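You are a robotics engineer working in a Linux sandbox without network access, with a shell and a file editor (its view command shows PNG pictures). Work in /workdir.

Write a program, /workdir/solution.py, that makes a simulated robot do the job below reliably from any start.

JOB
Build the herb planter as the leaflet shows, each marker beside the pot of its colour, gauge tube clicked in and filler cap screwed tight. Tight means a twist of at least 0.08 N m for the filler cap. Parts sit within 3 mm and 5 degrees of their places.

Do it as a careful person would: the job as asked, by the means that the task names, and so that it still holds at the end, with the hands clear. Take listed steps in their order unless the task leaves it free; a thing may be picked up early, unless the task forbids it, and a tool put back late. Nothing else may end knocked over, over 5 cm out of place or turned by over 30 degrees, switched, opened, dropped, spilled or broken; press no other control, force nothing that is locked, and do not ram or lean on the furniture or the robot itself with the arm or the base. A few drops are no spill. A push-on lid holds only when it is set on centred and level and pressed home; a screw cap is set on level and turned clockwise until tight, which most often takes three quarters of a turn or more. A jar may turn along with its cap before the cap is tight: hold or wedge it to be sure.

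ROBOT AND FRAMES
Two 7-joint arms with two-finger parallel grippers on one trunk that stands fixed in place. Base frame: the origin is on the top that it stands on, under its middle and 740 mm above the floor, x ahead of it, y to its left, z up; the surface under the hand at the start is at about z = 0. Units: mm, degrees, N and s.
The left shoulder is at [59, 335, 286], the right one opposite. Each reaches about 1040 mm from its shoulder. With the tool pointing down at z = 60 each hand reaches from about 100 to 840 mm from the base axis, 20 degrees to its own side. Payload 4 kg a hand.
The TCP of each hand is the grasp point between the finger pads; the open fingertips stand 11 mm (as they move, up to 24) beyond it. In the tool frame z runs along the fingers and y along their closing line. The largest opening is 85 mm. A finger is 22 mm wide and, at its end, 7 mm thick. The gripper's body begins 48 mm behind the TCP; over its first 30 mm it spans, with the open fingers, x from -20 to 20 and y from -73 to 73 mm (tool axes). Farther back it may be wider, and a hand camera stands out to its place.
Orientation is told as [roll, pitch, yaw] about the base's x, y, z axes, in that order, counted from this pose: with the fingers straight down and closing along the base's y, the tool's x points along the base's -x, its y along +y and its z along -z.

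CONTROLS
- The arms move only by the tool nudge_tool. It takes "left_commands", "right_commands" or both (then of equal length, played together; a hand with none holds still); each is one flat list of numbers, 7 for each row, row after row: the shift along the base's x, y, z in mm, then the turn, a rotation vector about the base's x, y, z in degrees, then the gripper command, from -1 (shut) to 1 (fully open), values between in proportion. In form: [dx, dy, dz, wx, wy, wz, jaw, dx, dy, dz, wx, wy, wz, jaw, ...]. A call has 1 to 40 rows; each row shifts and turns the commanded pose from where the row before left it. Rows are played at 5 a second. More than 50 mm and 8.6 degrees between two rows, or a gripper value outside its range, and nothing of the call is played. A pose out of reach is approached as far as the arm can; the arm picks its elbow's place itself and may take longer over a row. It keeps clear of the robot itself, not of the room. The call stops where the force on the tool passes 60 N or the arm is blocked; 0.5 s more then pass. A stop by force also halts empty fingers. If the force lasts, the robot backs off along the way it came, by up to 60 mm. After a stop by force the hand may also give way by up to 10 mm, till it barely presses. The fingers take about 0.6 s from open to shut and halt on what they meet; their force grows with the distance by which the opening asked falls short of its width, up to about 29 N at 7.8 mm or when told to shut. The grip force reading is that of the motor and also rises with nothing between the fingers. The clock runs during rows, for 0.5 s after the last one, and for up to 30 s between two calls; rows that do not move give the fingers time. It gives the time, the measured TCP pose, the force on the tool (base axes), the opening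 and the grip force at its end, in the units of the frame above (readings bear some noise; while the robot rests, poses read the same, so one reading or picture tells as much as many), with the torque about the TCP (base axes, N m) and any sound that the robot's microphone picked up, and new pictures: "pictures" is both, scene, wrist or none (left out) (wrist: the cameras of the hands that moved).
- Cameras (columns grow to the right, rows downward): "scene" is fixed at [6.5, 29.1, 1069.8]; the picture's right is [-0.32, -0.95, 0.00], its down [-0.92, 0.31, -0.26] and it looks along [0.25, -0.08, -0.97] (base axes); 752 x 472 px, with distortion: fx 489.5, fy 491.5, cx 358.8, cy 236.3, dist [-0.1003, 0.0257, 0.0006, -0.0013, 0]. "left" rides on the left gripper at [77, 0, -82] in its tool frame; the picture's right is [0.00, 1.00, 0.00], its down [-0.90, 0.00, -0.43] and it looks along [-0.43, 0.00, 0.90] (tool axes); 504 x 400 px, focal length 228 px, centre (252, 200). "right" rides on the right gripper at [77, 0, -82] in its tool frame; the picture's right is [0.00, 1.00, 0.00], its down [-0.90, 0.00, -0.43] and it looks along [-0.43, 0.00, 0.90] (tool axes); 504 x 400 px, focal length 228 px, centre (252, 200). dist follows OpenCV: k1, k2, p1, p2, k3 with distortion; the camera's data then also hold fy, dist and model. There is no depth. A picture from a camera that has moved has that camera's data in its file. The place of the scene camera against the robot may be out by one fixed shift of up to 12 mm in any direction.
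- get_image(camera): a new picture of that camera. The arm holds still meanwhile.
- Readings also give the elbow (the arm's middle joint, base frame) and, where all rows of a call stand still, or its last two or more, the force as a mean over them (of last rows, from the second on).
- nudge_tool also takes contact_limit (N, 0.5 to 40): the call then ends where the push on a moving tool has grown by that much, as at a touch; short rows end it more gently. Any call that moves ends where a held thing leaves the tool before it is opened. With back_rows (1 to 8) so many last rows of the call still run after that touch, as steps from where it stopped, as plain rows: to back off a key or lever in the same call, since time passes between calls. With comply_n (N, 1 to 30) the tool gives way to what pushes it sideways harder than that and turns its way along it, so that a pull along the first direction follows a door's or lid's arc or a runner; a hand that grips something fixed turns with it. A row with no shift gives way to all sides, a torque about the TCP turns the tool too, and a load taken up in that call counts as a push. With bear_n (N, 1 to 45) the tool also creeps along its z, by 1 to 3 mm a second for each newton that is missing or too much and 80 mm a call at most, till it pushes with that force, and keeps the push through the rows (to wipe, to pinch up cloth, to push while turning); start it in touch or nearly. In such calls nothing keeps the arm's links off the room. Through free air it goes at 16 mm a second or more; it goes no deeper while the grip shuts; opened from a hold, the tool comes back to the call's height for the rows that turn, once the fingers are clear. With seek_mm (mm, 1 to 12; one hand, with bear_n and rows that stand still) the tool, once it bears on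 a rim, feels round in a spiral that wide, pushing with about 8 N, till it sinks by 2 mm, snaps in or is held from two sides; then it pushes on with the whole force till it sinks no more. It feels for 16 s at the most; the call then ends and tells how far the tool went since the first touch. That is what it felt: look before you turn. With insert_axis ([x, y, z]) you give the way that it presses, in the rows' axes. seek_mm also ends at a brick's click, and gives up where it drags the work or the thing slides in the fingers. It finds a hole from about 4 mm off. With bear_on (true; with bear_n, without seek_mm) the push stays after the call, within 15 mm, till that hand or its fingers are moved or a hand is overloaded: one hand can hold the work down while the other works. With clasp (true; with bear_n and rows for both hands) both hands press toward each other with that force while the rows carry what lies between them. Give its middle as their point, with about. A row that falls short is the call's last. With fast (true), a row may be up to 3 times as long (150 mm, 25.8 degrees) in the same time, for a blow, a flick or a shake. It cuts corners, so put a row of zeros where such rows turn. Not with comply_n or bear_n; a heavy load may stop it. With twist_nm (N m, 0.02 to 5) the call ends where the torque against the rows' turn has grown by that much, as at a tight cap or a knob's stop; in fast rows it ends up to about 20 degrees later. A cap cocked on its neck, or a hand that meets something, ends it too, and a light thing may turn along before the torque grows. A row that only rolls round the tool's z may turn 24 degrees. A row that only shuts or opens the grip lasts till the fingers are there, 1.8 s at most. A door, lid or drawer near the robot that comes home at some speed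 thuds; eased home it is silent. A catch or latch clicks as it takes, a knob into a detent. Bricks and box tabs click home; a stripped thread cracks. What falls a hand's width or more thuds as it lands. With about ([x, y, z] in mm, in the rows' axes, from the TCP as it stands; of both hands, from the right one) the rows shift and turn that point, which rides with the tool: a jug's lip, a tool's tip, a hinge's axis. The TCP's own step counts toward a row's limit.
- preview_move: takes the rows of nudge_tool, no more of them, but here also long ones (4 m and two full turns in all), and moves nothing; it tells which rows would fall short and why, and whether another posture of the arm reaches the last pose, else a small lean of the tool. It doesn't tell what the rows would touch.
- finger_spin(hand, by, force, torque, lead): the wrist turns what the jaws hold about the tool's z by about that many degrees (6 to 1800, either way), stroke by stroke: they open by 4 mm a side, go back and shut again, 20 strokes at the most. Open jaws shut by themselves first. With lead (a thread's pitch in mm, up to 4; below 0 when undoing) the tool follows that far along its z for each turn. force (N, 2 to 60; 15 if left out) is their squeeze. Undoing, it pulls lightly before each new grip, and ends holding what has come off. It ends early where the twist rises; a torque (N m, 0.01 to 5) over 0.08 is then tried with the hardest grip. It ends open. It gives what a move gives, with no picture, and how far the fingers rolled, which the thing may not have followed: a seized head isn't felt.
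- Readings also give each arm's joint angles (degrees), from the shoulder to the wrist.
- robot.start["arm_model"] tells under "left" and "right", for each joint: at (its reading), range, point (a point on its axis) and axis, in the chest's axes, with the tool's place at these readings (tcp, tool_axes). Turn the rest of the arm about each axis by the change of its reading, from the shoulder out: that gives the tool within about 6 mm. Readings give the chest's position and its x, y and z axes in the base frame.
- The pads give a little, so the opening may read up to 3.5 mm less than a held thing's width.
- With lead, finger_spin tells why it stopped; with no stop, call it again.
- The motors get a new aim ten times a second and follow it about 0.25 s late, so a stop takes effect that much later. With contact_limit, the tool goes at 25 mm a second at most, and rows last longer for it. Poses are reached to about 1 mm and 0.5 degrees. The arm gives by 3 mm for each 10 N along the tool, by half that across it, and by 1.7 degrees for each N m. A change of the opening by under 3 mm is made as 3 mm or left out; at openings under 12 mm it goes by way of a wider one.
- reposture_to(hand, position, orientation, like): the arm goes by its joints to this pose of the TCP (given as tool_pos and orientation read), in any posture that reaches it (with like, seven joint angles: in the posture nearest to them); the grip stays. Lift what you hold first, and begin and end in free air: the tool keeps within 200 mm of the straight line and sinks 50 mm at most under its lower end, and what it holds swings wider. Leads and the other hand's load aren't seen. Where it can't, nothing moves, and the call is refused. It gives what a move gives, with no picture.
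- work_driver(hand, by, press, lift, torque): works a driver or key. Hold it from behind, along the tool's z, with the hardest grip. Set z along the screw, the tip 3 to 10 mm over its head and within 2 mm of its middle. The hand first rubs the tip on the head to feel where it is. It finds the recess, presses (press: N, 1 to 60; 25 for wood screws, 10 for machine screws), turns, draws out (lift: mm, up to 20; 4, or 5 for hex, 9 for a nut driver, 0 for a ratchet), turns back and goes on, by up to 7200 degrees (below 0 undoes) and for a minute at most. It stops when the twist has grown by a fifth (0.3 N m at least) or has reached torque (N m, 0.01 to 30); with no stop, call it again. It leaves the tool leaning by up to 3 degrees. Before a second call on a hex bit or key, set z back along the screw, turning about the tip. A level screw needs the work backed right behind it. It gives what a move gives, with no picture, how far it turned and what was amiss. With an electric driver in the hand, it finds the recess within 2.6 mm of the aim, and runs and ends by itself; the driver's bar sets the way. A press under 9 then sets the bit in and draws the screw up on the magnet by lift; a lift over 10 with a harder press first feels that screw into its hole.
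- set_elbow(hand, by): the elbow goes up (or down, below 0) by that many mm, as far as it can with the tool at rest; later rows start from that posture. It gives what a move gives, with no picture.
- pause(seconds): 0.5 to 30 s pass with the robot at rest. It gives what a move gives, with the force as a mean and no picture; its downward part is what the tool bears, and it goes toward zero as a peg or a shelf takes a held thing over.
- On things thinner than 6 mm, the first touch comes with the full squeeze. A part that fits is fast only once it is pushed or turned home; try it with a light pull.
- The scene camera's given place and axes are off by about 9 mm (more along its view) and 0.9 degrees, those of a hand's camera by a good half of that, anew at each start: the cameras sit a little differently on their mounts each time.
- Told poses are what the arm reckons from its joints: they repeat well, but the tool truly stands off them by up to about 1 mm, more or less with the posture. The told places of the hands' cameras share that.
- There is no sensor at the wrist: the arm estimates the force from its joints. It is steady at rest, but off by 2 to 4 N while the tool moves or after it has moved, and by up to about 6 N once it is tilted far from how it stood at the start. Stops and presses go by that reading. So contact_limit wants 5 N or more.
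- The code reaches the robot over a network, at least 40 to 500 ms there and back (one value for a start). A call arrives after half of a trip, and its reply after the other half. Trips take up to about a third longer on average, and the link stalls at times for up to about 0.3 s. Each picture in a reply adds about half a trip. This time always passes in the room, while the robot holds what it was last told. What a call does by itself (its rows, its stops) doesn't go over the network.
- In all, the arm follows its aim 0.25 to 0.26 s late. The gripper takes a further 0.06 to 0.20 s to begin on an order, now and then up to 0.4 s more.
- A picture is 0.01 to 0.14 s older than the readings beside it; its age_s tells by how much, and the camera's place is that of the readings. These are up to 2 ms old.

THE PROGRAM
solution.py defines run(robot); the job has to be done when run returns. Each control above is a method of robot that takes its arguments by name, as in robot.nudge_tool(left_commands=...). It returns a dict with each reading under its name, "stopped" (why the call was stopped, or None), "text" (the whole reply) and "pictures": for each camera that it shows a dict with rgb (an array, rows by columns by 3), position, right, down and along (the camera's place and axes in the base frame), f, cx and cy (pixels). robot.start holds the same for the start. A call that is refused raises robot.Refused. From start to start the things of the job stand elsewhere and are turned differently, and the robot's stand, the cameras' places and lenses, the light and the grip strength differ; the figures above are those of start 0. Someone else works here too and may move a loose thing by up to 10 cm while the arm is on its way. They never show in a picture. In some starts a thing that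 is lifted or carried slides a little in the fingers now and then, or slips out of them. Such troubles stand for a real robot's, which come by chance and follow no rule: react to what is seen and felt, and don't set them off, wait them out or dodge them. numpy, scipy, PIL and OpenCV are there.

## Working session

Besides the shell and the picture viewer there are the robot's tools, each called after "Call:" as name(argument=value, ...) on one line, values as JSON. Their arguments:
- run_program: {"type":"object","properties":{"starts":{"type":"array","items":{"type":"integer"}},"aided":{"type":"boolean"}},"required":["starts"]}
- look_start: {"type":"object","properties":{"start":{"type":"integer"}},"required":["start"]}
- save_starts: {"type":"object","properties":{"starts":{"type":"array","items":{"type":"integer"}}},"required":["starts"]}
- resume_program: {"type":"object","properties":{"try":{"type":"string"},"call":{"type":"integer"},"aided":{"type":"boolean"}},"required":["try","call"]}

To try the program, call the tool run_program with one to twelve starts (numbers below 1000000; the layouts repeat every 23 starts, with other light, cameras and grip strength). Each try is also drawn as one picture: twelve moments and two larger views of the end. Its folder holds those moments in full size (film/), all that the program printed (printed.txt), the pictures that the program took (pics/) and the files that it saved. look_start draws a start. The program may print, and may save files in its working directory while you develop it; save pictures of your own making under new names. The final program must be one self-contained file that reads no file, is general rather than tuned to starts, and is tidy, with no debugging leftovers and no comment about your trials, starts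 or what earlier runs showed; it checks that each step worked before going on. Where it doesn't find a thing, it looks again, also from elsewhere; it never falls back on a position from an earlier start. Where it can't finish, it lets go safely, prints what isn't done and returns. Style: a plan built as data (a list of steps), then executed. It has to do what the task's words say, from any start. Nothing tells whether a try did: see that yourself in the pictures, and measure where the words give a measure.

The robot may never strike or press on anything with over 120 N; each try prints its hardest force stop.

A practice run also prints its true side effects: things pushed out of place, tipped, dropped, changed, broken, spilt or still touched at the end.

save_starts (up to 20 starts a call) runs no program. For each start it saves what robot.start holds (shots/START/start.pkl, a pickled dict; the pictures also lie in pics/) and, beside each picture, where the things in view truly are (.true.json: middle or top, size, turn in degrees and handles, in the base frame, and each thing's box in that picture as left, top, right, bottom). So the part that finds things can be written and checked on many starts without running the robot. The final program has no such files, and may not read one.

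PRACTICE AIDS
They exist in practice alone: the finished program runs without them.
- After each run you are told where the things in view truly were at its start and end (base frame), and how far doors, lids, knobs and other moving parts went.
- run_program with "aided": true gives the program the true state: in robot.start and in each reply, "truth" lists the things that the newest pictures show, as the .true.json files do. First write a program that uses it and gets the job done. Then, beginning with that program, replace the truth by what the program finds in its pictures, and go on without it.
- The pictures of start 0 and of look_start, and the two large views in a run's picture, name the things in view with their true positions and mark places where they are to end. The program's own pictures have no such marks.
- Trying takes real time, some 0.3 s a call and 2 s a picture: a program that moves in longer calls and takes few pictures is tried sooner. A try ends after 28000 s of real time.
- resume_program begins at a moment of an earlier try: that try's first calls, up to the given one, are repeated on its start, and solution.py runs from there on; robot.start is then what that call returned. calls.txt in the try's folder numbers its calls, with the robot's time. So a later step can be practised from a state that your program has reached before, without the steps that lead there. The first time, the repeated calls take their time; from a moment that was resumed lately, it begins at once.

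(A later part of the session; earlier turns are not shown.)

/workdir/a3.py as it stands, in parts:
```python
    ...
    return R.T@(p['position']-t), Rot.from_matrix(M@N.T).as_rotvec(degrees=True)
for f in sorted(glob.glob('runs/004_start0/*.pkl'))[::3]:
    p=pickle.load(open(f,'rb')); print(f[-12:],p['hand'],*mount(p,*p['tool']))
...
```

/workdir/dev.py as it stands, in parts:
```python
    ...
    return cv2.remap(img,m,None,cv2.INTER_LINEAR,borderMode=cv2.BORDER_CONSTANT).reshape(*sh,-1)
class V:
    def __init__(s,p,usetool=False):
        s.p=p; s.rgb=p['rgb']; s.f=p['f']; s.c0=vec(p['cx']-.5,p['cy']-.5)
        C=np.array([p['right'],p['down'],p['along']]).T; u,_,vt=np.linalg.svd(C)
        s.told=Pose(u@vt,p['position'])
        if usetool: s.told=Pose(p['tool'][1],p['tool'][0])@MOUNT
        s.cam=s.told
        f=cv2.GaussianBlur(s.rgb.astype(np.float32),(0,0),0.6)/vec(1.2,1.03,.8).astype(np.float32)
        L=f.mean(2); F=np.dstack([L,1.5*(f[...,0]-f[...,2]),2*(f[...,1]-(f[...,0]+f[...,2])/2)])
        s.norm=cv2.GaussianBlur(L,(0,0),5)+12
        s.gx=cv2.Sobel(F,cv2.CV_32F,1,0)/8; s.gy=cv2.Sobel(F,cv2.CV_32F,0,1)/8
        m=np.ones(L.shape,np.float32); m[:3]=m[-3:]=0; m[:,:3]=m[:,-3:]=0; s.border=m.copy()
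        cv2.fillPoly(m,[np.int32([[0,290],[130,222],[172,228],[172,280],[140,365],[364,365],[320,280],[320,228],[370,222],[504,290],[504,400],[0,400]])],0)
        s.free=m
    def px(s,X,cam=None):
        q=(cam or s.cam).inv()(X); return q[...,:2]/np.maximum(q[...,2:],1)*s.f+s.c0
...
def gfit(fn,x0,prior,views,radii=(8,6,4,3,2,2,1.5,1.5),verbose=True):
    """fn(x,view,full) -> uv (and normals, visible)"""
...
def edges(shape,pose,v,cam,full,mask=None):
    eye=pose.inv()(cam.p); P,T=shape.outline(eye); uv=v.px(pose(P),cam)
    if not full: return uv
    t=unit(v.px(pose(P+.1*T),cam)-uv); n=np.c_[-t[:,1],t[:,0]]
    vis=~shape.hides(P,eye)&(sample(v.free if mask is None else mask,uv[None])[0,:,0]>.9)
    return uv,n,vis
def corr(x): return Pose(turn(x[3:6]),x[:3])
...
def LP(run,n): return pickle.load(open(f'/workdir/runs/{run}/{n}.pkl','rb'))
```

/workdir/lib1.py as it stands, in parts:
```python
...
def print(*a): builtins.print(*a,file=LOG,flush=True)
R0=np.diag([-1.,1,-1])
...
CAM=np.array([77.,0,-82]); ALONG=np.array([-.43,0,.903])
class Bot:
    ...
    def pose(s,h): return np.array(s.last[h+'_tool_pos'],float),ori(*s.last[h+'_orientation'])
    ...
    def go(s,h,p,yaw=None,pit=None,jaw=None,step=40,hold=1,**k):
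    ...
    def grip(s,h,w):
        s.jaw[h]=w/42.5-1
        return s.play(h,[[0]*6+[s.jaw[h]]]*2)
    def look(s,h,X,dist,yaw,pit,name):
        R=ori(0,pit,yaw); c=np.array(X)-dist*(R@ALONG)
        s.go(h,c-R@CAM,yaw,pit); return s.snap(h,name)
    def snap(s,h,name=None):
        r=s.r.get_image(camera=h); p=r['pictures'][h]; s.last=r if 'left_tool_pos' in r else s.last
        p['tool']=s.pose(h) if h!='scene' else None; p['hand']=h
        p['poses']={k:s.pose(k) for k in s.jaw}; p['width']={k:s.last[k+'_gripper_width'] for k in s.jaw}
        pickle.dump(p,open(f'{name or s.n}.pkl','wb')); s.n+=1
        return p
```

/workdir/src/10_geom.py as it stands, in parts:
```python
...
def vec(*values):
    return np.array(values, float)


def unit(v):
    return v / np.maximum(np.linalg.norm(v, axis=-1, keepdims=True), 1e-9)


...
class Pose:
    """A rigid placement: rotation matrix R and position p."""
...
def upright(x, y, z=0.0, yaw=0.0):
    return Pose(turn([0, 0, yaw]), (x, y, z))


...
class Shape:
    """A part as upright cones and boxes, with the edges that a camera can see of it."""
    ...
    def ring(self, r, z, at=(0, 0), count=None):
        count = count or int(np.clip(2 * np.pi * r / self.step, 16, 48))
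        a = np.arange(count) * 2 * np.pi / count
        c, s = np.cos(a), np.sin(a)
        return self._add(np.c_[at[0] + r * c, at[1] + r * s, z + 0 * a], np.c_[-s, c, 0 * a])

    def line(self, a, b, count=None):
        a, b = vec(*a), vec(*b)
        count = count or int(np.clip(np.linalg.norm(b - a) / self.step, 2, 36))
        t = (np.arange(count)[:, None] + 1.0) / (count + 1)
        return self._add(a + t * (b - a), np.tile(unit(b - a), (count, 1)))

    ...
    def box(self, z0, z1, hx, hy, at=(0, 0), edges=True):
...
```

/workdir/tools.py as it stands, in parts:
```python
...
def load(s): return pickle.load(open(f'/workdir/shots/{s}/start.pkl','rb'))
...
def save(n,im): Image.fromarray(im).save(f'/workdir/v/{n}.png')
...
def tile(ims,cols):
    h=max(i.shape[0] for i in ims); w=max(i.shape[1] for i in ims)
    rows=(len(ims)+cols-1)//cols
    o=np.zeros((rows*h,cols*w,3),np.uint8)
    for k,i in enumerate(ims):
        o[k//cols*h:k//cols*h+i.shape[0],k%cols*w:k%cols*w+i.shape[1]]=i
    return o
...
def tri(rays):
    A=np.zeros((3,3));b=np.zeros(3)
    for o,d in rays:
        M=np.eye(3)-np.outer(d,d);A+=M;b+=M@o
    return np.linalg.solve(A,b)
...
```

View /workdir/v/a.png

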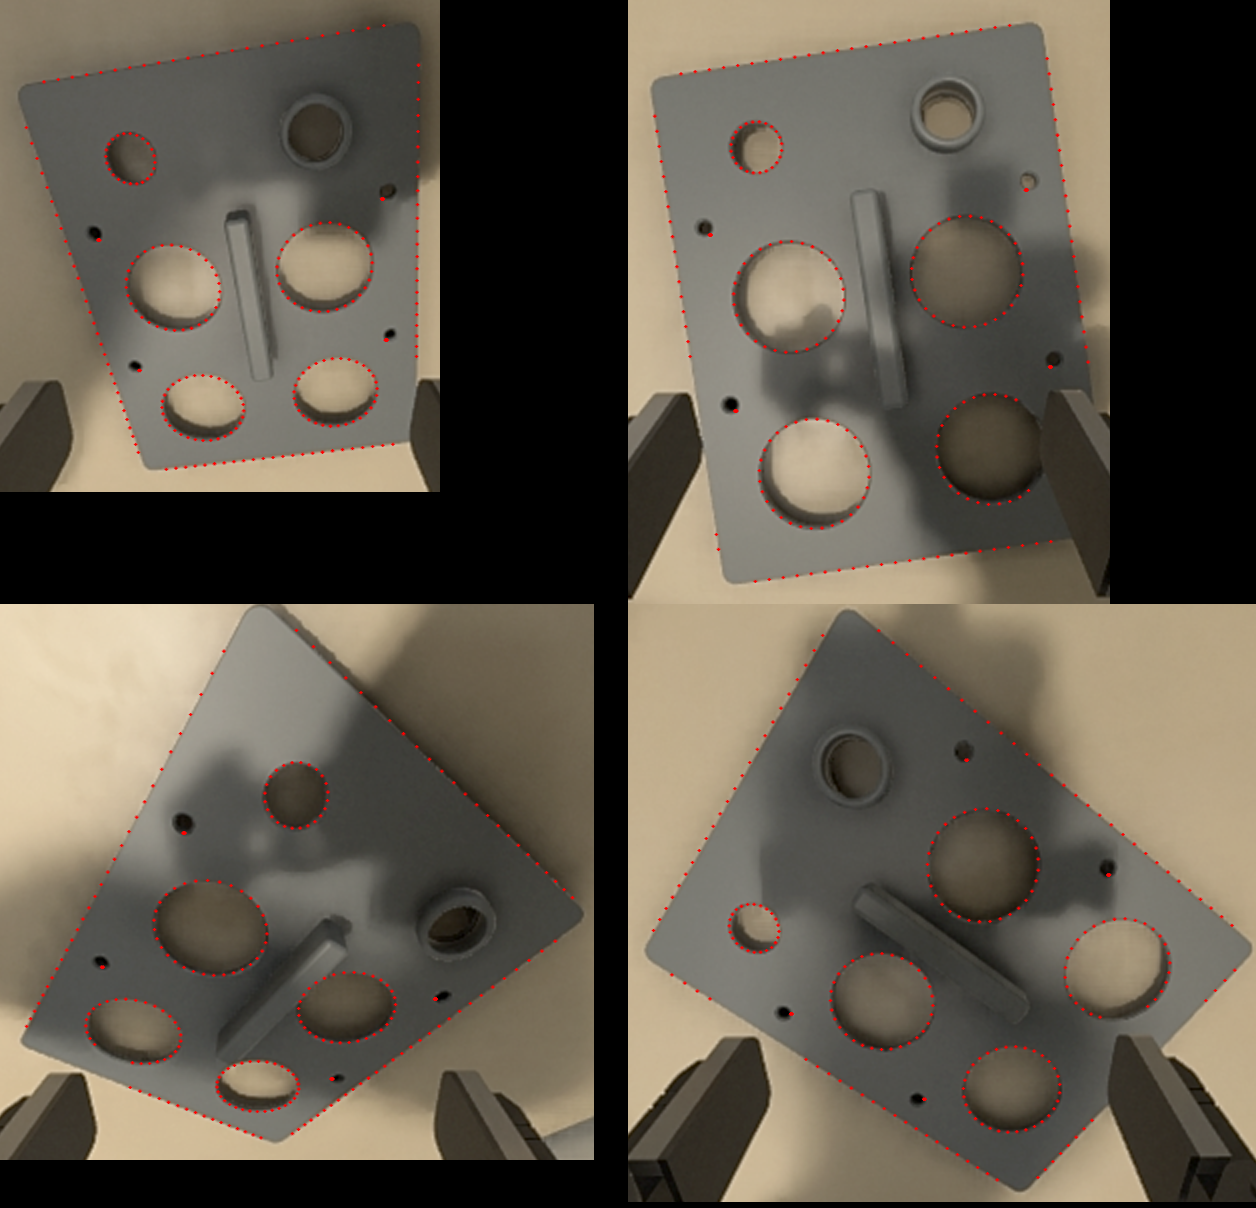

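```bash
cd /workdir; python3 - <<'EOF'
s=open('dev.py').read()
s=s.replace("f=cv2.GaussianBlur(s.rgb.astype(np.float32),(0,0),0.6)/vec(1.2,1.03,.8).astype(np.float32)","f=cv2.GaussianBlur(255*(s.rgb/vec(1.2,1.03,.8)/255).astype(np.float32)**GAM,(0,0),0.6)")
s=s.replace("s.norm=cv2.GaussianBlur(L,(0,0),5)+12","s.norm=GAM*(cv2.GaussianBlur(L,(0,0),3)+12/GAM**2)")
s=s.replace("class V:","import os\nGAM=float(os.environ.get('GAM',2.2))\nclass V:")
s+='''
def ortho(v,pose,z,hx,hy,k,cam=None,at=(0,0),gamma=.6,grid=10):
    xs,ys=np.meshgrid(np.arange(-hx,hx,1/k)+at[0],np.arange(hy,-hy,-1/k)+at[1])
    uv=v.px(pose(np.dstack([xs,ys,z+0*xs])),cam).astype(np.float32)
    im=cv2.remap(v.rgb,uv,None,cv2.INTER_CUBIC); im=np.clip(255*(im/255.)**gamma,0,255).astype(np.uint8)
    if grid:
        for gx in range(-200,201,grid):
            for gy in range(-200,201,grid):
                cv2.circle(im,(int(round((gx-at[0]+hx)*k)),int(round((hy-gy+at[1])*k))),2 if gx%50==0 and gy%50==0 else 1,(255,0,0),-1)
    return im
'''
open('dev.py','w').write(s)
EOF
cat > a4.py <<'EOF'
from dev import *
def deck(g):
    s=Shape(4); zt=g[0]
    for sg in (-1,1):
        s.line((-105,sg*g[2],zt),(105,sg*g[2],zt),30); s.line((sg*g[1],-80,zt),(sg*g[1],80,zt),24)
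    for x in (g[3],g[4]):
        for y in (-g[5],g[5]): s.ring(g[6],zt,(x,y),32)
    s.ring(g[9],zt,(g[7],g[8]),24)
    for x in (g[10],g[11]):
        for y in (-g[12],g[12]): s.ring(g[13],zt,(x,y),12)
    return s
def tank(g):
    s=Shape(4); zt=60
    for hx,hy in ((g[0],g[1]),(g[0]-g[2],g[1]-g[2])):
      for sg in (-1,1):
        s.line((-105,sg*hy,zt),(105,sg*hy,zt),30); s.line((sg*hx,-80,zt),(sg*hx,80,zt),24)
    for sg in (-1,1):
        s.box(0,60,1.5,88,(sg*113.5,0),False); s.box(0,60,115,1.5,(0,sg*86.5),False)
    for x in (g[3],g[4]):
        for y in (-g[5],g[5]): s.ring(g[6],g[7],(x,y),20); s.ring(g[8],g[7],(x,y),20)
    s.ring(g[11],g[12],(g[9],g[10]),24); s.ring(g[13],g[12],(g[9],g[10]),24)
    return s
G=[11,115,88,-70,10,40,24.5,78,45,11,-34,46,73,3.5]
T=[115,88,3,-70,10,40,9,12,6.5,78,45,13,12,10.5]
vs=[V(LP('004_start0',f'deck{k}')) for k in range(5)]; vt=[V(LP('004_start0',f'tank{k}')) for k in [0,1,2,3,4,5,6,7,'c0','c1']]
def fn(x,v,full):
    if v in vs: return edges(deck(x[9:23]),upright(x[6],x[7],0,x[8]),v,v.told@corr(x),full)
    return edges(tank(x[26:]),upright(x[23],x[24],0,x[25]),v,v.told@corr(x),full)
x,sd=gfit(fn,[4.8,3,4.7,-.5,0,.2]+[197,-535.8,8]+G+[305,-188,-90]+T,[5]*3+[1]*3+[3,3,2]+[2,1,1]+[1]*11+[3,3,2]+[1]*14,vs+vt,(4,4,3,2,2,1.5,1.5))
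print(x[:6],x[6:9],x[9:23],x[23:26],x[26:],sep='\n')
D=upright(x[6],x[7],0,x[8]); K=upright(x[23],x[24],0,x[25])
save('a',tile([ortho(vs[1],D,x[9],125,95,3,vs[1].told@corr(x)),ortho(vs[3],D,x[9],125,95,3,vs[3].told@corr(x)),ortho(vt[1],K,x[33],125,95,3,vt[1].told@corr(x),gamma=1),ortho(vt[8],K,x[33],125,95,3,vt[8].told@corr(x),gamma=1)],2))
EOF
GAM=1 python3 a4.py; python3 a4.py
```

```text
n 4810 medabs 0.329 found 0.97
[ 4.71  3.62  4.84 -0.42 -0.    0.24]
[ 196.88 -535.94    8.17]
[ 11.5  114.97  87.93 -70.12  10.25  40.26  24.72  77.98  45.23  11.32 -34.13  45.77  73.1    3.46]
[ 304.85 -188.24  -89.71]
[114.66  87.69   2.6  -69.78   9.88  40.07   7.8   12.22   7.77  78.01  44.76  11.71  12.91  11.69]
n 4809 medabs 0.337 found 0.98
[ 4.81  3.52  4.72 -0.44 -0.02  0.25]
[ 196.88 -535.93    8.15]
[ 11.74 114.99  87.99 -70.3   10.12  40.33  24.95  78.    45.33  11.51 -34.23  45.85  73.14   3.89]
[ 304.81 -188.23  -89.73]
[114.65  87.66   2.45 -69.72   9.89  39.92   7.91  12.73   7.84  77.97  44.78  11.8   13.28  11.78]
```

View /workdir/v/a.png

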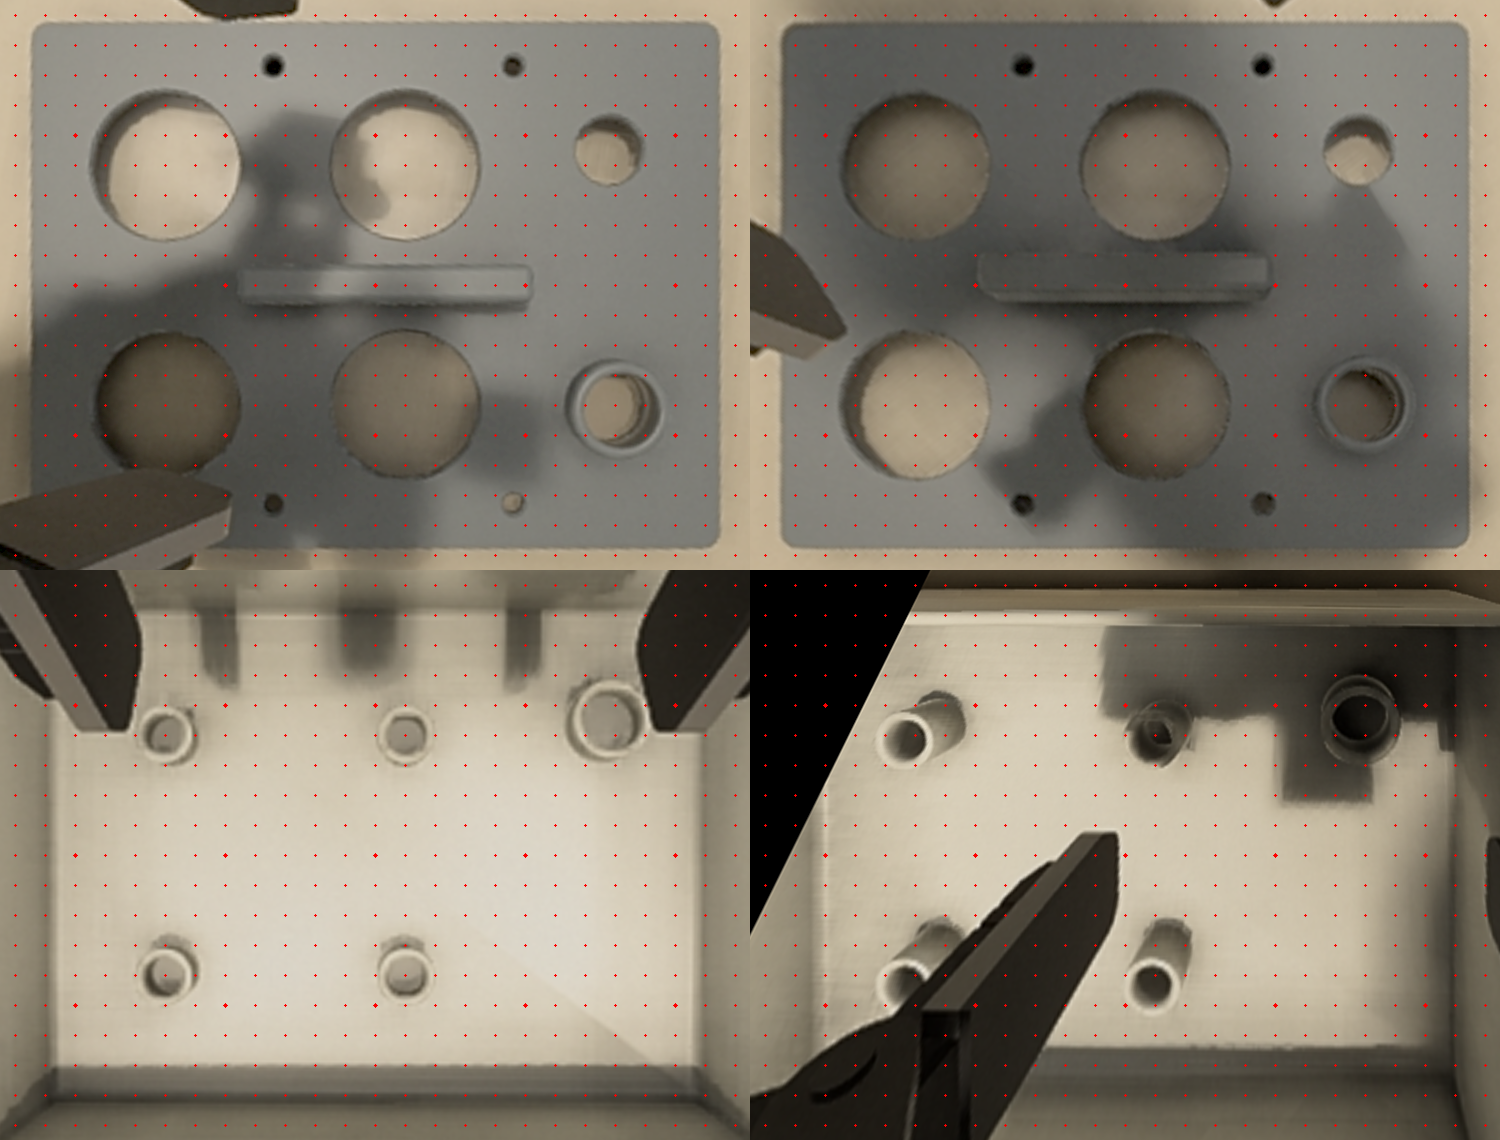

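```bash
cd /workdir; cat lib1.py > solution.py; cat >> solution.py <<'EOF'
def run(robot):
    b=Bot(robot)
    def st(r,h='right'):
        p=r['pictures'][h]; C=np.array([p['right'],p['down'],p['along']]).T; a=np.radians(25.5)
        N=np.array([[0,1,0],[-np.cos(a),0,-np.sin(a)],[-np.sin(a),0,np.cos(a)]]).T; R=C@N.T
        print('cam->tcp',(p['position']-R@CAM).round(2),Rot.from_matrix(R@R0).as_euler('xyz',degrees=True).round(2),'read',r[h+'_tool_pos'],r[h+'_orientation'],p['age_s'],r['t'])
    st(robot.start)
    for rows in ([[0,0,0,0,0,0,1]],[[0,0,0,0,0,0,1]],[[0,0,-40,0,0,0,1]]*3,[[0,0,0,0,0,0,1]],[[.5,0,0,0,0,0,1]],[[.5,0,0,0,0,0,1]],[[0,.5,0,0,0,0,1]],[[-20,-30,0,0,0,-8,1]]*5,[[0,0,0,0,0,0,1]],[[20,30,0,0,0,8,1]]*5,[[0,0,0,0,0,0,1]]):
        r=robot.nudge_tool(right_commands=sum(rows,[]),pictures='wrist'); print(rows[0],len(rows)); st(r)
    b.last=r
    b.go('left',[400,380,260],60,0)
    def show(name,dz,yaws=(0,90)):
        # right holds the part; the left camera looks at it level from the +y side
        P=np.array([330,-120,230.])
        b.go('right',b.pose('right')[0]*[1,1,0]+[0,0,230])
        b.go('right',P,-90)
        for y in yaws:
            b.go('right',P,-90+y if y==0 else -180)
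            b.snap('right',f'{name}_own{y}')
            b.look('left',P+[0,0,dz],175,270,-64.5,f'{name}_side{y}')
        b.go('right',P,-90)
    def item(name,xy,z,w,dz):
        b.go('right',[*xy,200],-90,0,jaw=w/42.5-1)
        b.go('right',[*xy,z+25]); b.go('right',[*xy,z],step=10)
        b.snap('right',name+'_open')
        b.grip('right',0)
        b.snap('right',name+'_shut')
        show(name,dz)
        b.go('right',[*xy,230]); b.go('right',[*xy,z+25]); b.go('right',[*xy,z+.5],step=10)
        b.grip('right',w); b.go('right',[*xy,200])
    b.go('left',[330,150,260],270,0); b.go('left',[330,100,300],270,-64.5)
    item('wick',[453,-386],50,30,-25)
    b.go('left',[330,250,330],270,-64.5)
    item('pot',[358,-13],56,80,-20)
EOF
```

```text
(no output)
```

Call:
run_program(starts=[0], aided=true)

```text
start 0: the program ran to its end; ended at 105 s after 59 calls; force stops 0; side effects: none; picture: runs/005_start0/film.png
truly, at the start (base frame, mm): planter tank middle [305.0, -188.0, 30.0], turned -90.0 degrees; planter deck middle [197.0, -535.0, 16.0], turned 8.0 degrees; wick middle [453.0, -386.0, 23.0], turned -138.0 degrees; green herb pot middle [358.0, -13.0, 36.0], turned -30.0 degrees; clear dome middle [221.0, 182.0, 29.0], turned 4.0 degrees; green marker middle [445.0, 70.0, 28.0], turned -3.0 degrees; wick middle [122.0, -226.0, 23.0], turned -168.0 degrees; purple herb pot middle [136.0, 125.0, 36.0], turned -27.0 degrees; clear dome middle [380.0, 299.0, 29.0], turned 30.0 degrees; purple marker middle [467.0, 209.0, 33.0], turned -90.0 degrees; wick middle [364.0, -363.0, 23.0], turned -104.0 degrees; yellow herb pot middle [112.0, -72.0, 36.0], turned -11.0 degrees; clear dome middle [554.0, 161.0, 29.0], turned 1.0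 degrees; yellow marker middle [449.0, -41.0, 28.0], turned -2.0 degrees; wick middle [563.0, -534.0, 23.0], turned 101.0 degrees; orange herb pot middle [358.0, 115.0, 36.0], turned -37.0 degrees
truly, at the end (base frame, mm): planter tank middle [305.0, -188.0, 30.0], turned -90.0 degrees; planter deck middle [197.0, -535.0, 16.0], turned 8.0 degrees; wick middle [454.0, -387.0, 23.0], turned -139.0 degrees; green herb pot middle [371.0, 57.0, 29.0], turned -98.0 degrees; clear dome middle [221.0, 182.0, 29.0], turned 4.0 degrees; wick middle [122.0, -226.0, 23.0], turned -168.0 degrees; purple herb pot middle [136.0, 125.0, 36.0], turned -27.0 degrees; clear dome middle [380.0, 299.0, 29.0], turned 30.0 degrees; wick middle [364.0, -363.0, 23.0], turned -104.0 degrees; yellow herb pot middle [112.0, -72.0, 36.0], turned -11.0 degrees; clear dome middle [554.0, 161.0, 29.0], turned 1.0 degrees; yellow marker middle [449.0, -41.0, 28.0], turned -2.0 degrees; wick middle [563.0, -534.0, 23.0], turned 101.0 degrees; orange herb pot middle [358.0, 115.0, 36.0], turned -37.0 degrees; clear dome middle [204.0, 21.0, 29.0], turned 53.0 degrees; level float middle [433.0, -607.0, 44.0], turned -81.0 degrees
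```

```bash
cd /workdir; cut -c1-175 runs/005_start0/log.txt | grep -v '^go' | head -75; python3 -c "
from tools import *
L=lambda n: pickle.load(open(f'runs/005_start0/{n}.pkl','rb'))
save('a',tile([L(a+'_'+n)['rgb'] for a in ('wick','pot') for n in ['open','shut','own0','side0','own90','side90']],3))
"
```

```text
cam->tcp [ 423.79 -178.34  354.59] [ 0.08 -0.06  0.18] read [423.8, -178.0, 354.5] [0.1, -0.1, 0.1] 0.038 0.0
[0, 0, 0, 0, 0, 0, 1] 1
cam->tcp [ 423.88 -178.24  354.57] [ 0.08 -0.06  0.19] read [423.9, -177.9, 354.5] [0.1, -0.1, 0.1] 0.05 0.9
[0, 0, 0, 0, 0, 0, 1] 1
cam->tcp [ 423.89 -178.24  354.59] [ 0.08 -0.06  0.19] read [423.9, -177.9, 354.5] [0.1, -0.1, 0.1] 0.044 2.1
[0, 0, -40, 0, 0, 0, 1] 3
cam->tcp [ 423.93 -177.93  234.54] [0.01 0.04 0.19] read [424.0, -177.6, 234.7] [0.0, 0.0, 0.1] 0.02 3.6
[0, 0, 0, 0, 0, 0, 1] 1
cam->tcp [ 424.01 -178.11  234.8 ] [ 0.08 -0.08  0.2 ] read [424.0, -177.6, 234.9] [0.1, -0.1, 0.1] 0.045 4.8
[0.5, 0, 0, 0, 0, 0, 1] 1
cam->tcp [ 423.98 -178.11  234.78] [ 0.08 -0.06  0.2 ] read [423.9, -177.6, 234.8] [0.1, -0.1, 0.1] 0.04 6.0
[0.5, 0, 0, 0, 0, 0, 1] 1
cam->tcp [ 425.01 -178.23  234.5 ] [ 0.08 -0.08  0.2 ] read [424.6, -177.7, 234.8] [0.1, -0.1, 0.1] 0.028 7.1
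[0, 0.5, 0, 0, 0, 0, 1] 1
cam->tcp [ 425.02 -178.13  234.51] [ 0.08 -0.08  0.2 ] read [424.6, -177.7, 234.8] [0.1, -0.1, 0.1] 0.05 8.2
[-20, -30, 0, 0, 0, -8, 1] 5
cam->tcp [ 325.   -328.18  234.66] [  0.5   -0.11 -39.83] read [325.0, -327.6, 234.5] [0.5, -0.1, -39.9] 0.036 10.2
[0, 0, 0, 0, 0, 0, 1] 1
cam->tcp [ 325.04 -328.12  234.42] [  0.26  -0.09 -39.64] read [325.0, -327.6, 234.3] [0.3, -0.1, -39.7] 0.024 11.3
[20, 30, 0, 0, 0, 8, 1] 5
cam->tcp [ 424.33 -178.97  234.42] [ 0.04 -0.23  0.2 ] read [424.1, -178.7, 234.6] [0.0, -0.3, 0.1] 0.045 14.0
[0, 0, 0, 0, 0, 0, 1] 1
cam->tcp [ 424.53 -178.08  234.52] [-0.01 -0.23  0.17] read [424.5, -177.5, 234.6] [0.0, -0.3, 0.1] 0.037 15.9
left [400.0, 380.1, 260.0] [-0.2, 0.1, 60.2] F [-1.2, -0.7, -0.5] w 85.2 0.0 [-31.9, 9.6, -26.9, 106.4, 4.5, 65.0, 123.3] t 18.6
left [329.9, 150.3, 260.0] [0.3, 0.0, -90.3] F [1.2, -0.1, 0.5] w 85.2 0.1 [12.4, 6.5, -23.4, 109.6, 3.0, 64.3, -126.6] t 25.3
left [330.7, 100.1, 299.1] [0.2, -64.6, -90.4] F [0.0, 0.6, -1.0] w 85.2 0.0 [-19.3, 14.6, -10.3, 132.1, -66.3, 72.0, -35.2] t 28.1
right [453.2, -385.4, 199.2] [0.0, 0.3, -90.0] F [-0.6, -0.7, -1.3] w 30.0 0.0 [-23.2, 20.3, -19.5, 104.5, 7.7, 56.5, 90.5] t 31.8
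right [453.1, -386.4, 75.6] [0.0, -0.3, -90.0] F [1.5, 0.0, -1.2] w 30.0 0.1 [-18.9, 32.7, -15.0, 113.8, 14.5, 35.2, 84.2] t 33.6
right [453.3, -385.6, 49.8] [0.3, 0.2, -90.0] F [1.1, -0.3, -2.1] w 30.0 0.1 [-18.4, 35.8, -14.0, 115.0, 15.6, 30.7, 83.5] t 35.2
right [453.1, -385.6, 49.7] [0.2, 0.2, -90.0] F [1.0, -0.7, -1.4] w 12.0 29.4 [-18.4, 35.8, -14.0, 115.0, 15.6, 30.7, 83.5] t 37.4
right [453.3, -385.8, 230.6] [-0.1, 0.3, -90.1] F [1.4, -1.0, -1.2] w 12.0 28.6 [-24.6, 18.2, -21.1, 101.0, 7.0, 62.3, 91.1] t 39.9
right [329.7, -120.2, 229.5] [-0.3, -0.2, -90.0] F [1.1, -2.1, -0.8] w 12.0 28.4 [9.7, 12.8, -33.4, 109.8, 8.0, 60.0, 43.5] t 42.5
right [330.2, -120.2, 230.0] [0.2, -0.3, -90.1] F [1.0, -1.4, -2.5] w 12.0 29.0 [10.0, 12.6, -33.4, 110.0, 8.4, 59.8, 43.0] t 43.9
left [328.9, -51.9, 240.0] [0.0, -64.6, -89.8] F [-0.8, 0.3, -2.7] w 85.2 0.0 [4.4, 26.9, -21.2, 134.1, -100.8, 49.5, -20.0] t 46.4
right [330.6, -119.8, 230.0] [-0.1, -0.3, -179.7] F [1.3, -1.0, -1.6] w 12.0 28.8 [21.6, 11.1, -18.6, 110.2, 3.8, 59.5, -41.5] t 50.2
left [330.7, -52.2, 239.4] [0.1, -64.6, -89.9] F [-0.2, 0.1, -1.6] w 85.2 0.1 [4.4, 27.1, -21.1, 133.9, -100.8, 49.4, -20.0] t 51.8
right [329.4, -119.6, 229.9] [0.2, 0.1, -90.3] F [0.9, -0.8, -0.5] w 12.0 29.1 [10.7, 12.1, -32.1, 110.3, 7.5, 59.3, 43.7] t 55.7
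right [452.9, -386.6, 229.9] [-0.1, 0.0, -89.8] F [0.5, -1.1, -1.7] w 12.0 28.5 [-22.3, 17.9, -18.2, 101.1, 6.3, 62.0, 92.1] t 58.4
right [452.8, -385.3, 75.1] [-0.1, -0.1, -90.2] F [1.1, -0.5, -1.0] w 12.0 28.9 [-18.1, 32.6, -14.0, 113.8, 13.3, 35.2, 85.1] t 60.2
right [453.5, -386.4, 51.1] [0.0, 0.2, -89.9] F [0.9, -0.1, -0.5] w 12.0 28.0 [-17.8, 35.6, -13.1, 114.7, 14.4, 31.2, 84.8] t 61.8
right [453.5, -386.1, 50.4] [0.0, 0.2, -89.9] F [0.5, -0.9, -1.1] w 30.4 0.0 [-17.8, 35.7, -13.1, 114.8, 14.5, 31.0, 84.7] t 63.3
right [452.7, -386.2, 200.6] [0.1, 0.2, -89.9] F [0.3, -0.9, -2.3] w 30.4 0.1 [-23.1, 20.1, -19.4, 104.4, 7.6, 56.7, 90.8] t 65.2
left [329.5, 250.1, 329.4] [-0.9, -64.4, -89.4] F [-1.1, 0.7, -0.5] w 85.2 0.1 [-36.0, 16.3, 0.6, 119.8, -46.3, 93.8, -34.0] t 67.9
right [358.1, -13.0, 200.4] [0.2, -0.4, -90.0] F [0.7, 0.0, -1.3] w 80.0 0.1 [28.1, 26.1, -27.0, 97.0, 13.7, 60.4, 30.4] t 70.8
right [358.1, -13.3, 80.6] [-0.2, 0.0, -90.0] F [1.5, -0.4, -1.7] w 80.0 0.0 [31.3, 36.7, -22.4, 105.9, 19.9, 41.4, 25.2] t 72.5
right [357.7, -12.7, 56.2] [-0.1, 0.1, -90.0] F [-1.3, -1.3, -1.5] w 80.0 0.1 [32.4, 39.2, -20.8, 107.0, 21.4, 37.6, 23.9] t 74.1
right [358.0, -12.6, 56.6] [0.0, 0.1, -90.0] F [-1.0, -1.5, -1.6] w 56.8 29.1 [32.4, 39.2, -20.8, 107.0, 21.4, 37.6, 23.9] t 76.7
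right [358.1, -12.7, 230.5] [0.0, 0.1, -90.0] F [0.2, -0.8, -2.3] w 56.8 28.7 [26.9, 24.0, -28.1, 94.0, 12.1, 64.9, 31.9] t 79.2
right [329.6, -120.8, 229.8] [0.0, 0.1, -90.1] F [0.2, -0.1, -2.3] w 56.8 28.3 [13.5, 11.8, -28.5, 110.4, 6.4, 59.4, 45.3] t 80.9
right [330.8, -119.7, 229.3] [0.0, 0.1, -90.0] F [0.2, -0.4, -2.0] w 56.8 28.0 [13.6, 12.0, -28.5, 110.1, 6.5, 59.4, 45.2] t 82.1
left [330.3, -52.4, 244.4] [0.1, -64.6, -90.0] F [-1.2, 1.0, -0.4] w 85.2 0.0 [3.5, 26.4, -22.2, 133.6, -99.9, 49.0, -21.5] t 85.2
right [329.7, -120.1, 230.7] [0.1, -0.3, -179.9] F [1.2, -0.7, -1.1] w 56.8 28.6 [25.1, 10.7, -14.7, 110.2, 3.0, 59.7, -41.0] t 89.1
left [330.5, -52.1, 244.4] [0.1, -64.6, -89.9] F [-1.1, 1.0, -0.3] w 85.2 0.0 [3.5, 26.3, -22.2, 133.7, -100.0, 49.0, -21.4] t 90.7
right [329.3, -119.7, 230.6] [0.2, 0.0, -90.3] F [-0.3, -1.2, -0.5] w 56.8 28.5 [14.3, 11.6, -27.8, 110.3, 6.4, 59.5, 44.8] t 94.8
STOP stopped in row 4 (right hand): the arm was blocked (hand on the other arm); the commanded pose is now the measured one
right [345.7, -54.2, 224.9] [-2.1, 3.2, -89.6] F [1.2, -2.0, -1.4] w 56.8 28.5 [18.3, 19.4, -29.8, 102.2, 6.7, 60.2, 40.5] t 97.0
STOP stopped in row 5 (left hand): the arm was blocked (hand on the other arm); the commanded pose is now the measured one
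right [361.6, -24.3, 133.2] [0.9, 5.0, -90.7] F [-0.2, -5.4, 0.2] w 56.8 28.4 [23.8, 29.0, -27.0, 108.2, 15.1, 42.1, 31.0] t 98.7
STOP stopped in row 8 (left hand): the arm was blocked (hand on the other arm); the commanded pose is now the measured one
right [363.0, -11.0, 87.3] [0.8, 4.0, -89.8] F [1.3, 0.8, -1.4] w 56.8 28.4 [27.9, 35.1, -24.3, 108.3, 19.4, 37.1, 27.1] t 101.0
right [363.0, -11.4, 86.9] [0.8, 4.0, -89.8] F [2.2, -0.2, -0.3] w 80.0 0.1 [27.9, 35.1, -24.3, 108.4, 19.4, 37.0, 27.1] t 102.9
right [358.1, -12.6, 199.9] [-0.2, -0.3, -90.0] F [0.7, -0.7, -1.3] w 80.0 0.0 [27.4, 26.4, -27.8, 96.8, 13.8, 60.6, 30.4] t 104.7
```

View /workdir/v/a.png

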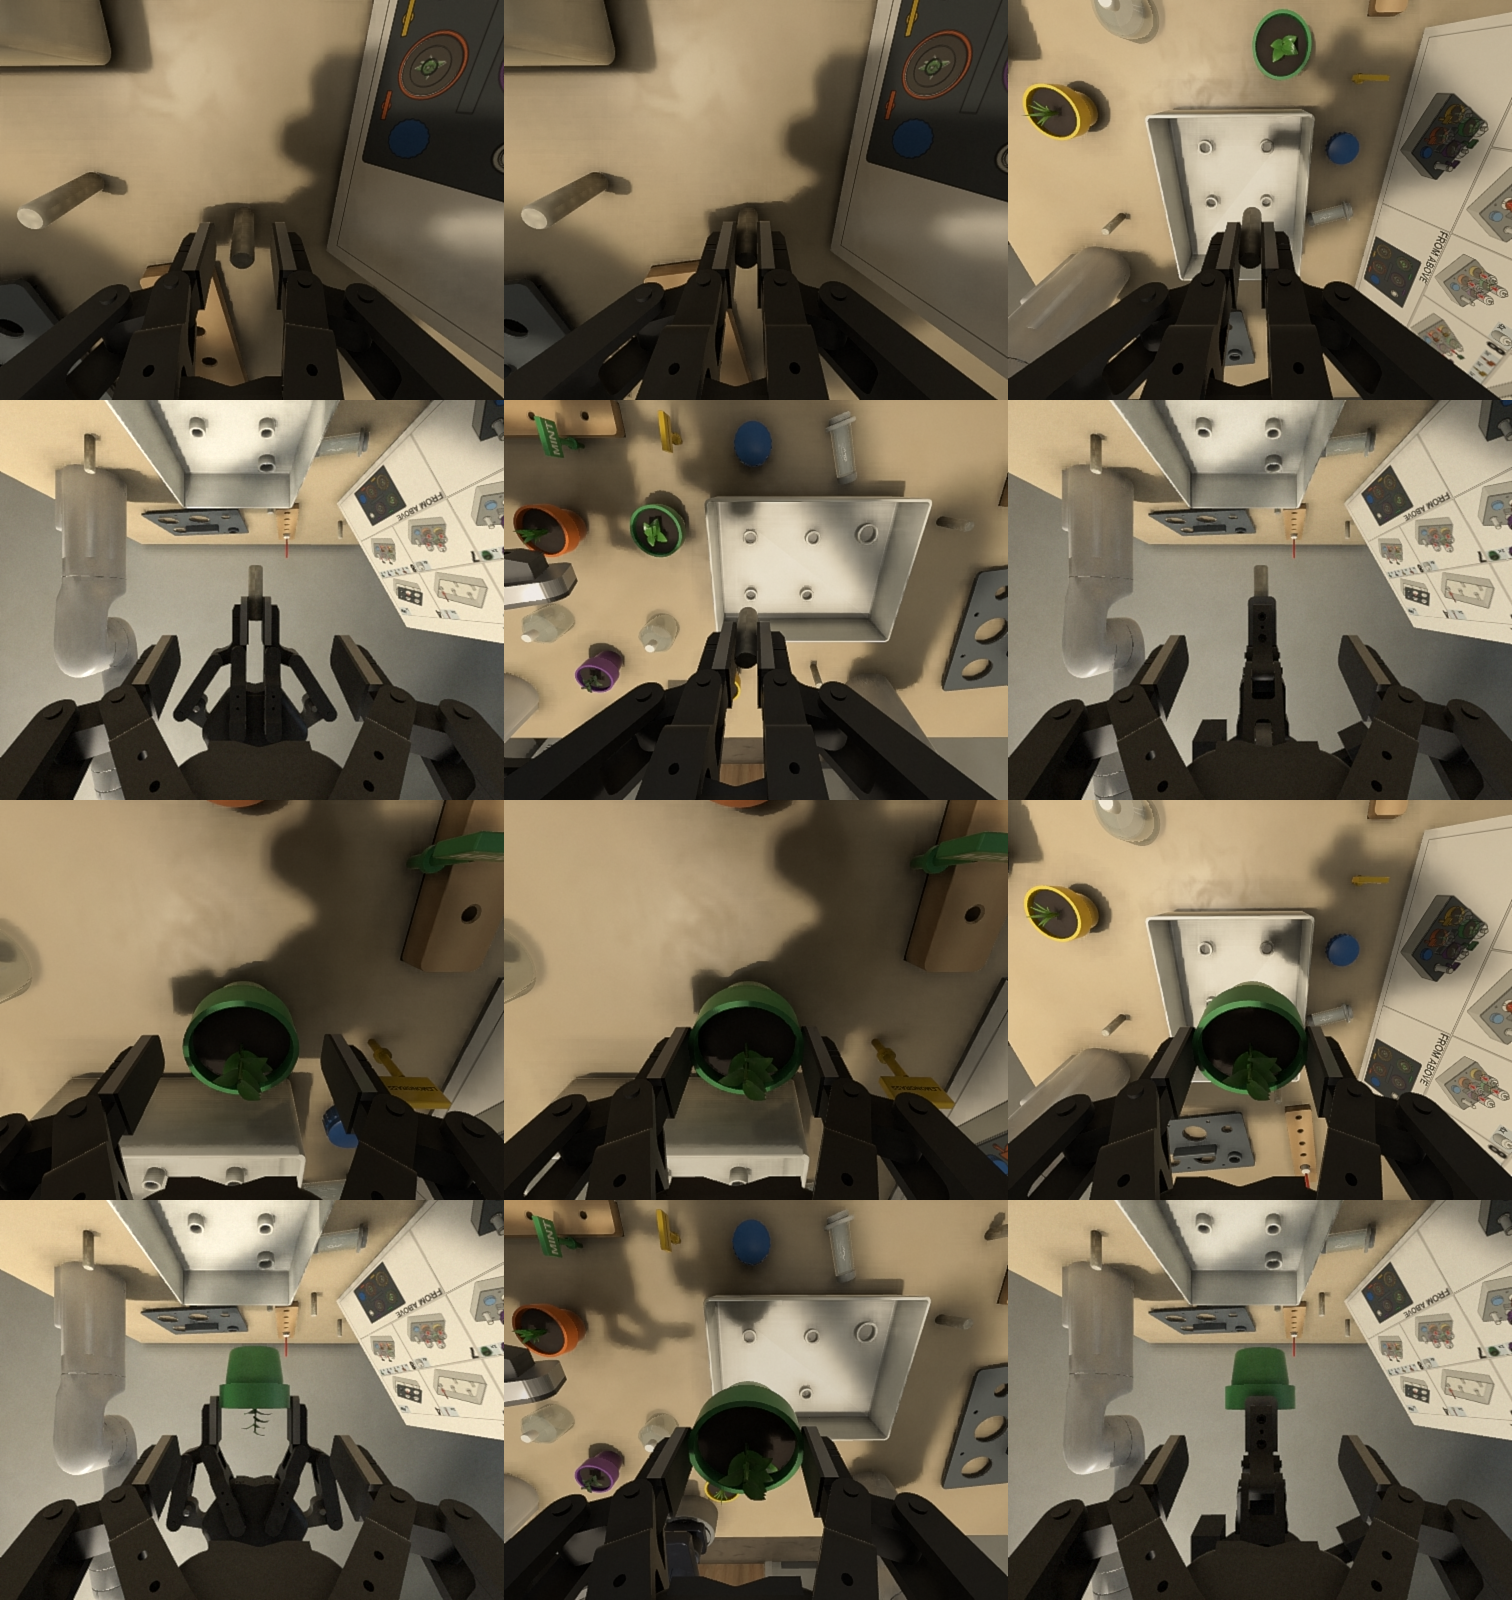

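```bash
cd /workdir; cat > a5.py <<'EOF'
from dev import *
C=corr(vec(4.75,3.55,4.8,-.43,0,.24))
def v(n): 
    w=V(LP('004_start0',n)); w.cam=w.told@C; return w
def ry(w,u,vv):
    d=unit(w.cam.R@vec((u-w.c0[0])/w.f,(vv-w.c0[1])/w.f,1)); return w.cam.p,d
def c(x,y): return 162+x/2.1-.26,110+y/2.1-.26
print('cap',tri([ry(v('cap0'),*c(912-756,180)),ry(v('cap1'),*c(1294-1134,182))]))
print('tube top',tri([ry(v('tube0'),*c(40,250)),ry(v('tube1'),*c(382-378,140))]),'foot',tri([ry(v('tube0'),*c(232,199)),ry(v('tube1'),*c(586-378,227))]))
print('float tip',tri([ry(v('float0'),*c(528-378,609-378)),ry(v('float1'),*c(909-756,651-378))]))
EOF
python3 a5.py
cat lib1.py > solution.py; cat >> solution.py <<'EOF'
def run(robot):
    b=Bot(robot)
    b.go('left',[400,380,260],60,0)
    b.go('left',[330,330,330],270,0); b.go('left',[330,300,330],270,-64.5)
    def show(name,dz,yaws,dist=165):
        P=np.array([330,-120,230.])
        b.go('right',b.pose('right')[0]*[1,1,0]+[0,0,230])
        for y in yaws:
            b.go('right',P,y)
            b.look('left',P+[0,0,dz],dist,270,-64.5,f'{name}_side{-y}')
            b.snap('right',f'{name}_own{-y}')
            b.go('left',[330,100,260])
        b.go('left',[330,330,330])
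    def item(name,xy,z,w,dz,yaw=-90,yaws=(-90,-180),dist=165):
        b.go('right',[*xy,200],yaw,0,jaw=w/42.5-1)
        b.go('right',[*xy,z+25]); b.go('right',[*xy,z],step=10)
        b.snap('right',name+'_open')
        b.grip('right',0)
        b.snap('right',name+'_shut')
        show(name,dz,yaws,dist)
        b.go('right',[*xy,230],yaw); b.go('right',[*xy,z+25]); b.go('right',[*xy,z+.5],step=10)
        b.grip('right',w); b.go('right',[*xy,200])
    item('dome',[204,21],68,30,-35,-90,(-90,))
    item('marker',[449,-41],64,24,-35,-2,(-90,-180))
    item('float',[433,-607],88,24,-45,-90,(-90,))
    item('cap',[447,-126],27,60,-20,-90,(-90,))
    item('tube',[448,-222],27,45,-20,-165,(-180,-90))
    item('deck',[197,-536],40,40,-20,-172,(-90,),330)
EOF
```

```text
cap [ 444.99 -120.09   15.17]
tube top [ 407.6  -230.54   14.21] foot [ 467.   -208.39   20.32]
float tip [ 433.81 -607.37   83.21]
```

```bash
cd /workdir; sed -i "s/\[447,-126\],27,60/[445,-120],25,50/; s/\[448,-222\],27,45,-20,-165/[440,-218.5],27,40,-20,-159.5/; s/\[433,-607\],88/[433.5,-607.3],92/" solution.py; tail -6 solution.py
```

```text
    item('dome',[204,21],68,30,-35,-90,(-90,))
    item('marker',[449,-41],64,24,-35,-2,(-90,-180))
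    item('float',[433.5,-607.3],92,24,-45,-90,(-90,))
    item('cap',[445,-120],25,50,-20,-90,(-90,))
    item('tube',[440,-218.5],27,40,-20,-159.5,(-180,-90))
    item('deck',[197,-536],40,40,-20,-172,(-90,),330)
```

Call:
run_program(starts=[0], aided=true)

```text
start 0: the program ran to its end; ended at 225 s after 121 calls; force stops 0; side effects: none; picture: runs/006_start0/film.png
truly, at the start (base frame, mm): planter tank middle [305.0, -188.0, 30.0], turned -90.0 degrees; planter deck middle [197.0, -535.0, 16.0], turned 8.0 degrees; wick middle [453.0, -386.0, 23.0], turned -138.0 degrees; green herb pot middle [358.0, -13.0, 36.0], turned -30.0 degrees; clear dome middle [221.0, 182.0, 29.0], turned 4.0 degrees; green marker middle [445.0, 70.0, 28.0], turned -3.0 degrees; wick middle [122.0, -226.0, 23.0], turned -168.0 degrees; purple herb pot middle [136.0, 125.0, 36.0], turned -27.0 degrees; clear dome middle [380.0, 299.0, 29.0], turned 30.0 degrees; purple marker middle [467.0, 209.0, 33.0], turned -90.0 degrees; wick middle [364.0, -363.0, 23.0], turned -104.0 degrees; yellow herb pot middle [112.0, -72.0, 36.0], turned -11.0 degrees; clear dome middle [554.0, 161.0, 29.0], turned 1.0 degrees; yellow marker middle [449.0, -41.0, 28.0], turned -2.0 degrees; wick middle [563.0, -534.0, 23.0], turned 101.0 degrees; orange herb pot middle [358.0, 115.0, 36.0], turned -37.0 degrees
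truly, at the end (base frame, mm): planter tank middle [301.0, -188.0, 30.0], turned -89.0 degrees; planter deck middle [196.0, -537.0, 16.0], turned 8.0 degrees; wick middle [453.0, -386.0, 23.0], turned -138.0 degrees; green herb pot middle [358.0, -13.0, 36.0], turned -30.0 degrees; clear dome middle [221.0, 182.0, 29.0], turned 4.0 degrees; green marker middle [445.0, 70.0, 28.0], turned -3.0 degrees; wick middle [122.0, -226.0, 23.0], turned -168.0 degrees; purple herb pot middle [136.0, 125.0, 36.0], turned -27.0 degrees; clear dome middle [380.0, 299.0, 29.0], turned 30.0 degrees; purple marker middle [467.0, 209.0, 33.0], turned -90.0 degrees; wick middle [364.0, -363.0, 23.0], turned -104.0 degrees; yellow herb pot middle [112.0, -72.0, 36.0], turned -11.0 degrees; clear dome middle [554.0, 161.0, 29.0], turned 1.0 degrees; yellow marker middle [449.0, -42.0, 28.0], turned -2.0 degrees; wick middle [563.0, -534.0, 23.0], turned 101.0 degrees; orange herb pot middle [358.0, 115.0, 36.0], turned -37.0 degrees
```

```bash
cd /workdir; grep -n STOP runs/006_start0/log.txt; grep '^right' runs/006_start0/log.txt | awk '{for(i=1;i<=NF;i++) if($i=="w") print $(i+1),$(i+2)}' | uniq -w3 | tr '\n' ';'; cat > a6.py <<'EOF'
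from dev import *
# rectify side views on the vertical plane through the held part, in tool z
ims=[]
for run,n,z,hx,hy,k in [('005','wick_side0',50,25,40,6),('005','pot_side0',56,35,40,6),('006','dome_side90',68,35,40,6),('006','marker_side90',64,25,40,6),('006','marker_side180',64,25,40,6),('006','float_side90',92,25,50,4.8),('006','cap_side90',25,30,40,6),('006','tube_side180',27,45,40,6),('006','tube_side90',27,45,40,6)]:
    v=V(LP(run+'_start0',n)); t=v.p['poses']['right'][0]
    plane=Pose(np.array([[1,0,0],[0,0,1],[0,-1,0]]).T,t-[0,0,z])
    ims.append(ortho(v,plane,0,hx,hy,k,at=(0,hy-12),gamma=.7))
save('a',np.vstack([np.pad(r,((0,0),(0,1740-r.shape[1]),(0,0))) for r in (np.hstack([i[:480] for i in ims[:5]]),np.hstack([i[:480] for i in ims[5:]]))]))
save('b',tile([LP('006_start0',n)['rgb'][120:] for n in ['dome_own90','marker_own90','float_own90','cap_own90','deck_own90']]+[LP('006_start0','deck_side90')['rgb'][60:340]],3))
EOF
python3 a6.py
```

```text
30.0 0.1;13.6 29.1;30.0 0.1;24.0 0.0;4.8 25.8;24.0 0.0;6.0 27.3;24.0 0.1;50.0 0.0;51.1 3.0;40.0 28.3;50.0 0.1;40.4 0.0;20.0 28.4;40.0 0.1;12.0 28.5;40.4 0.0;
```

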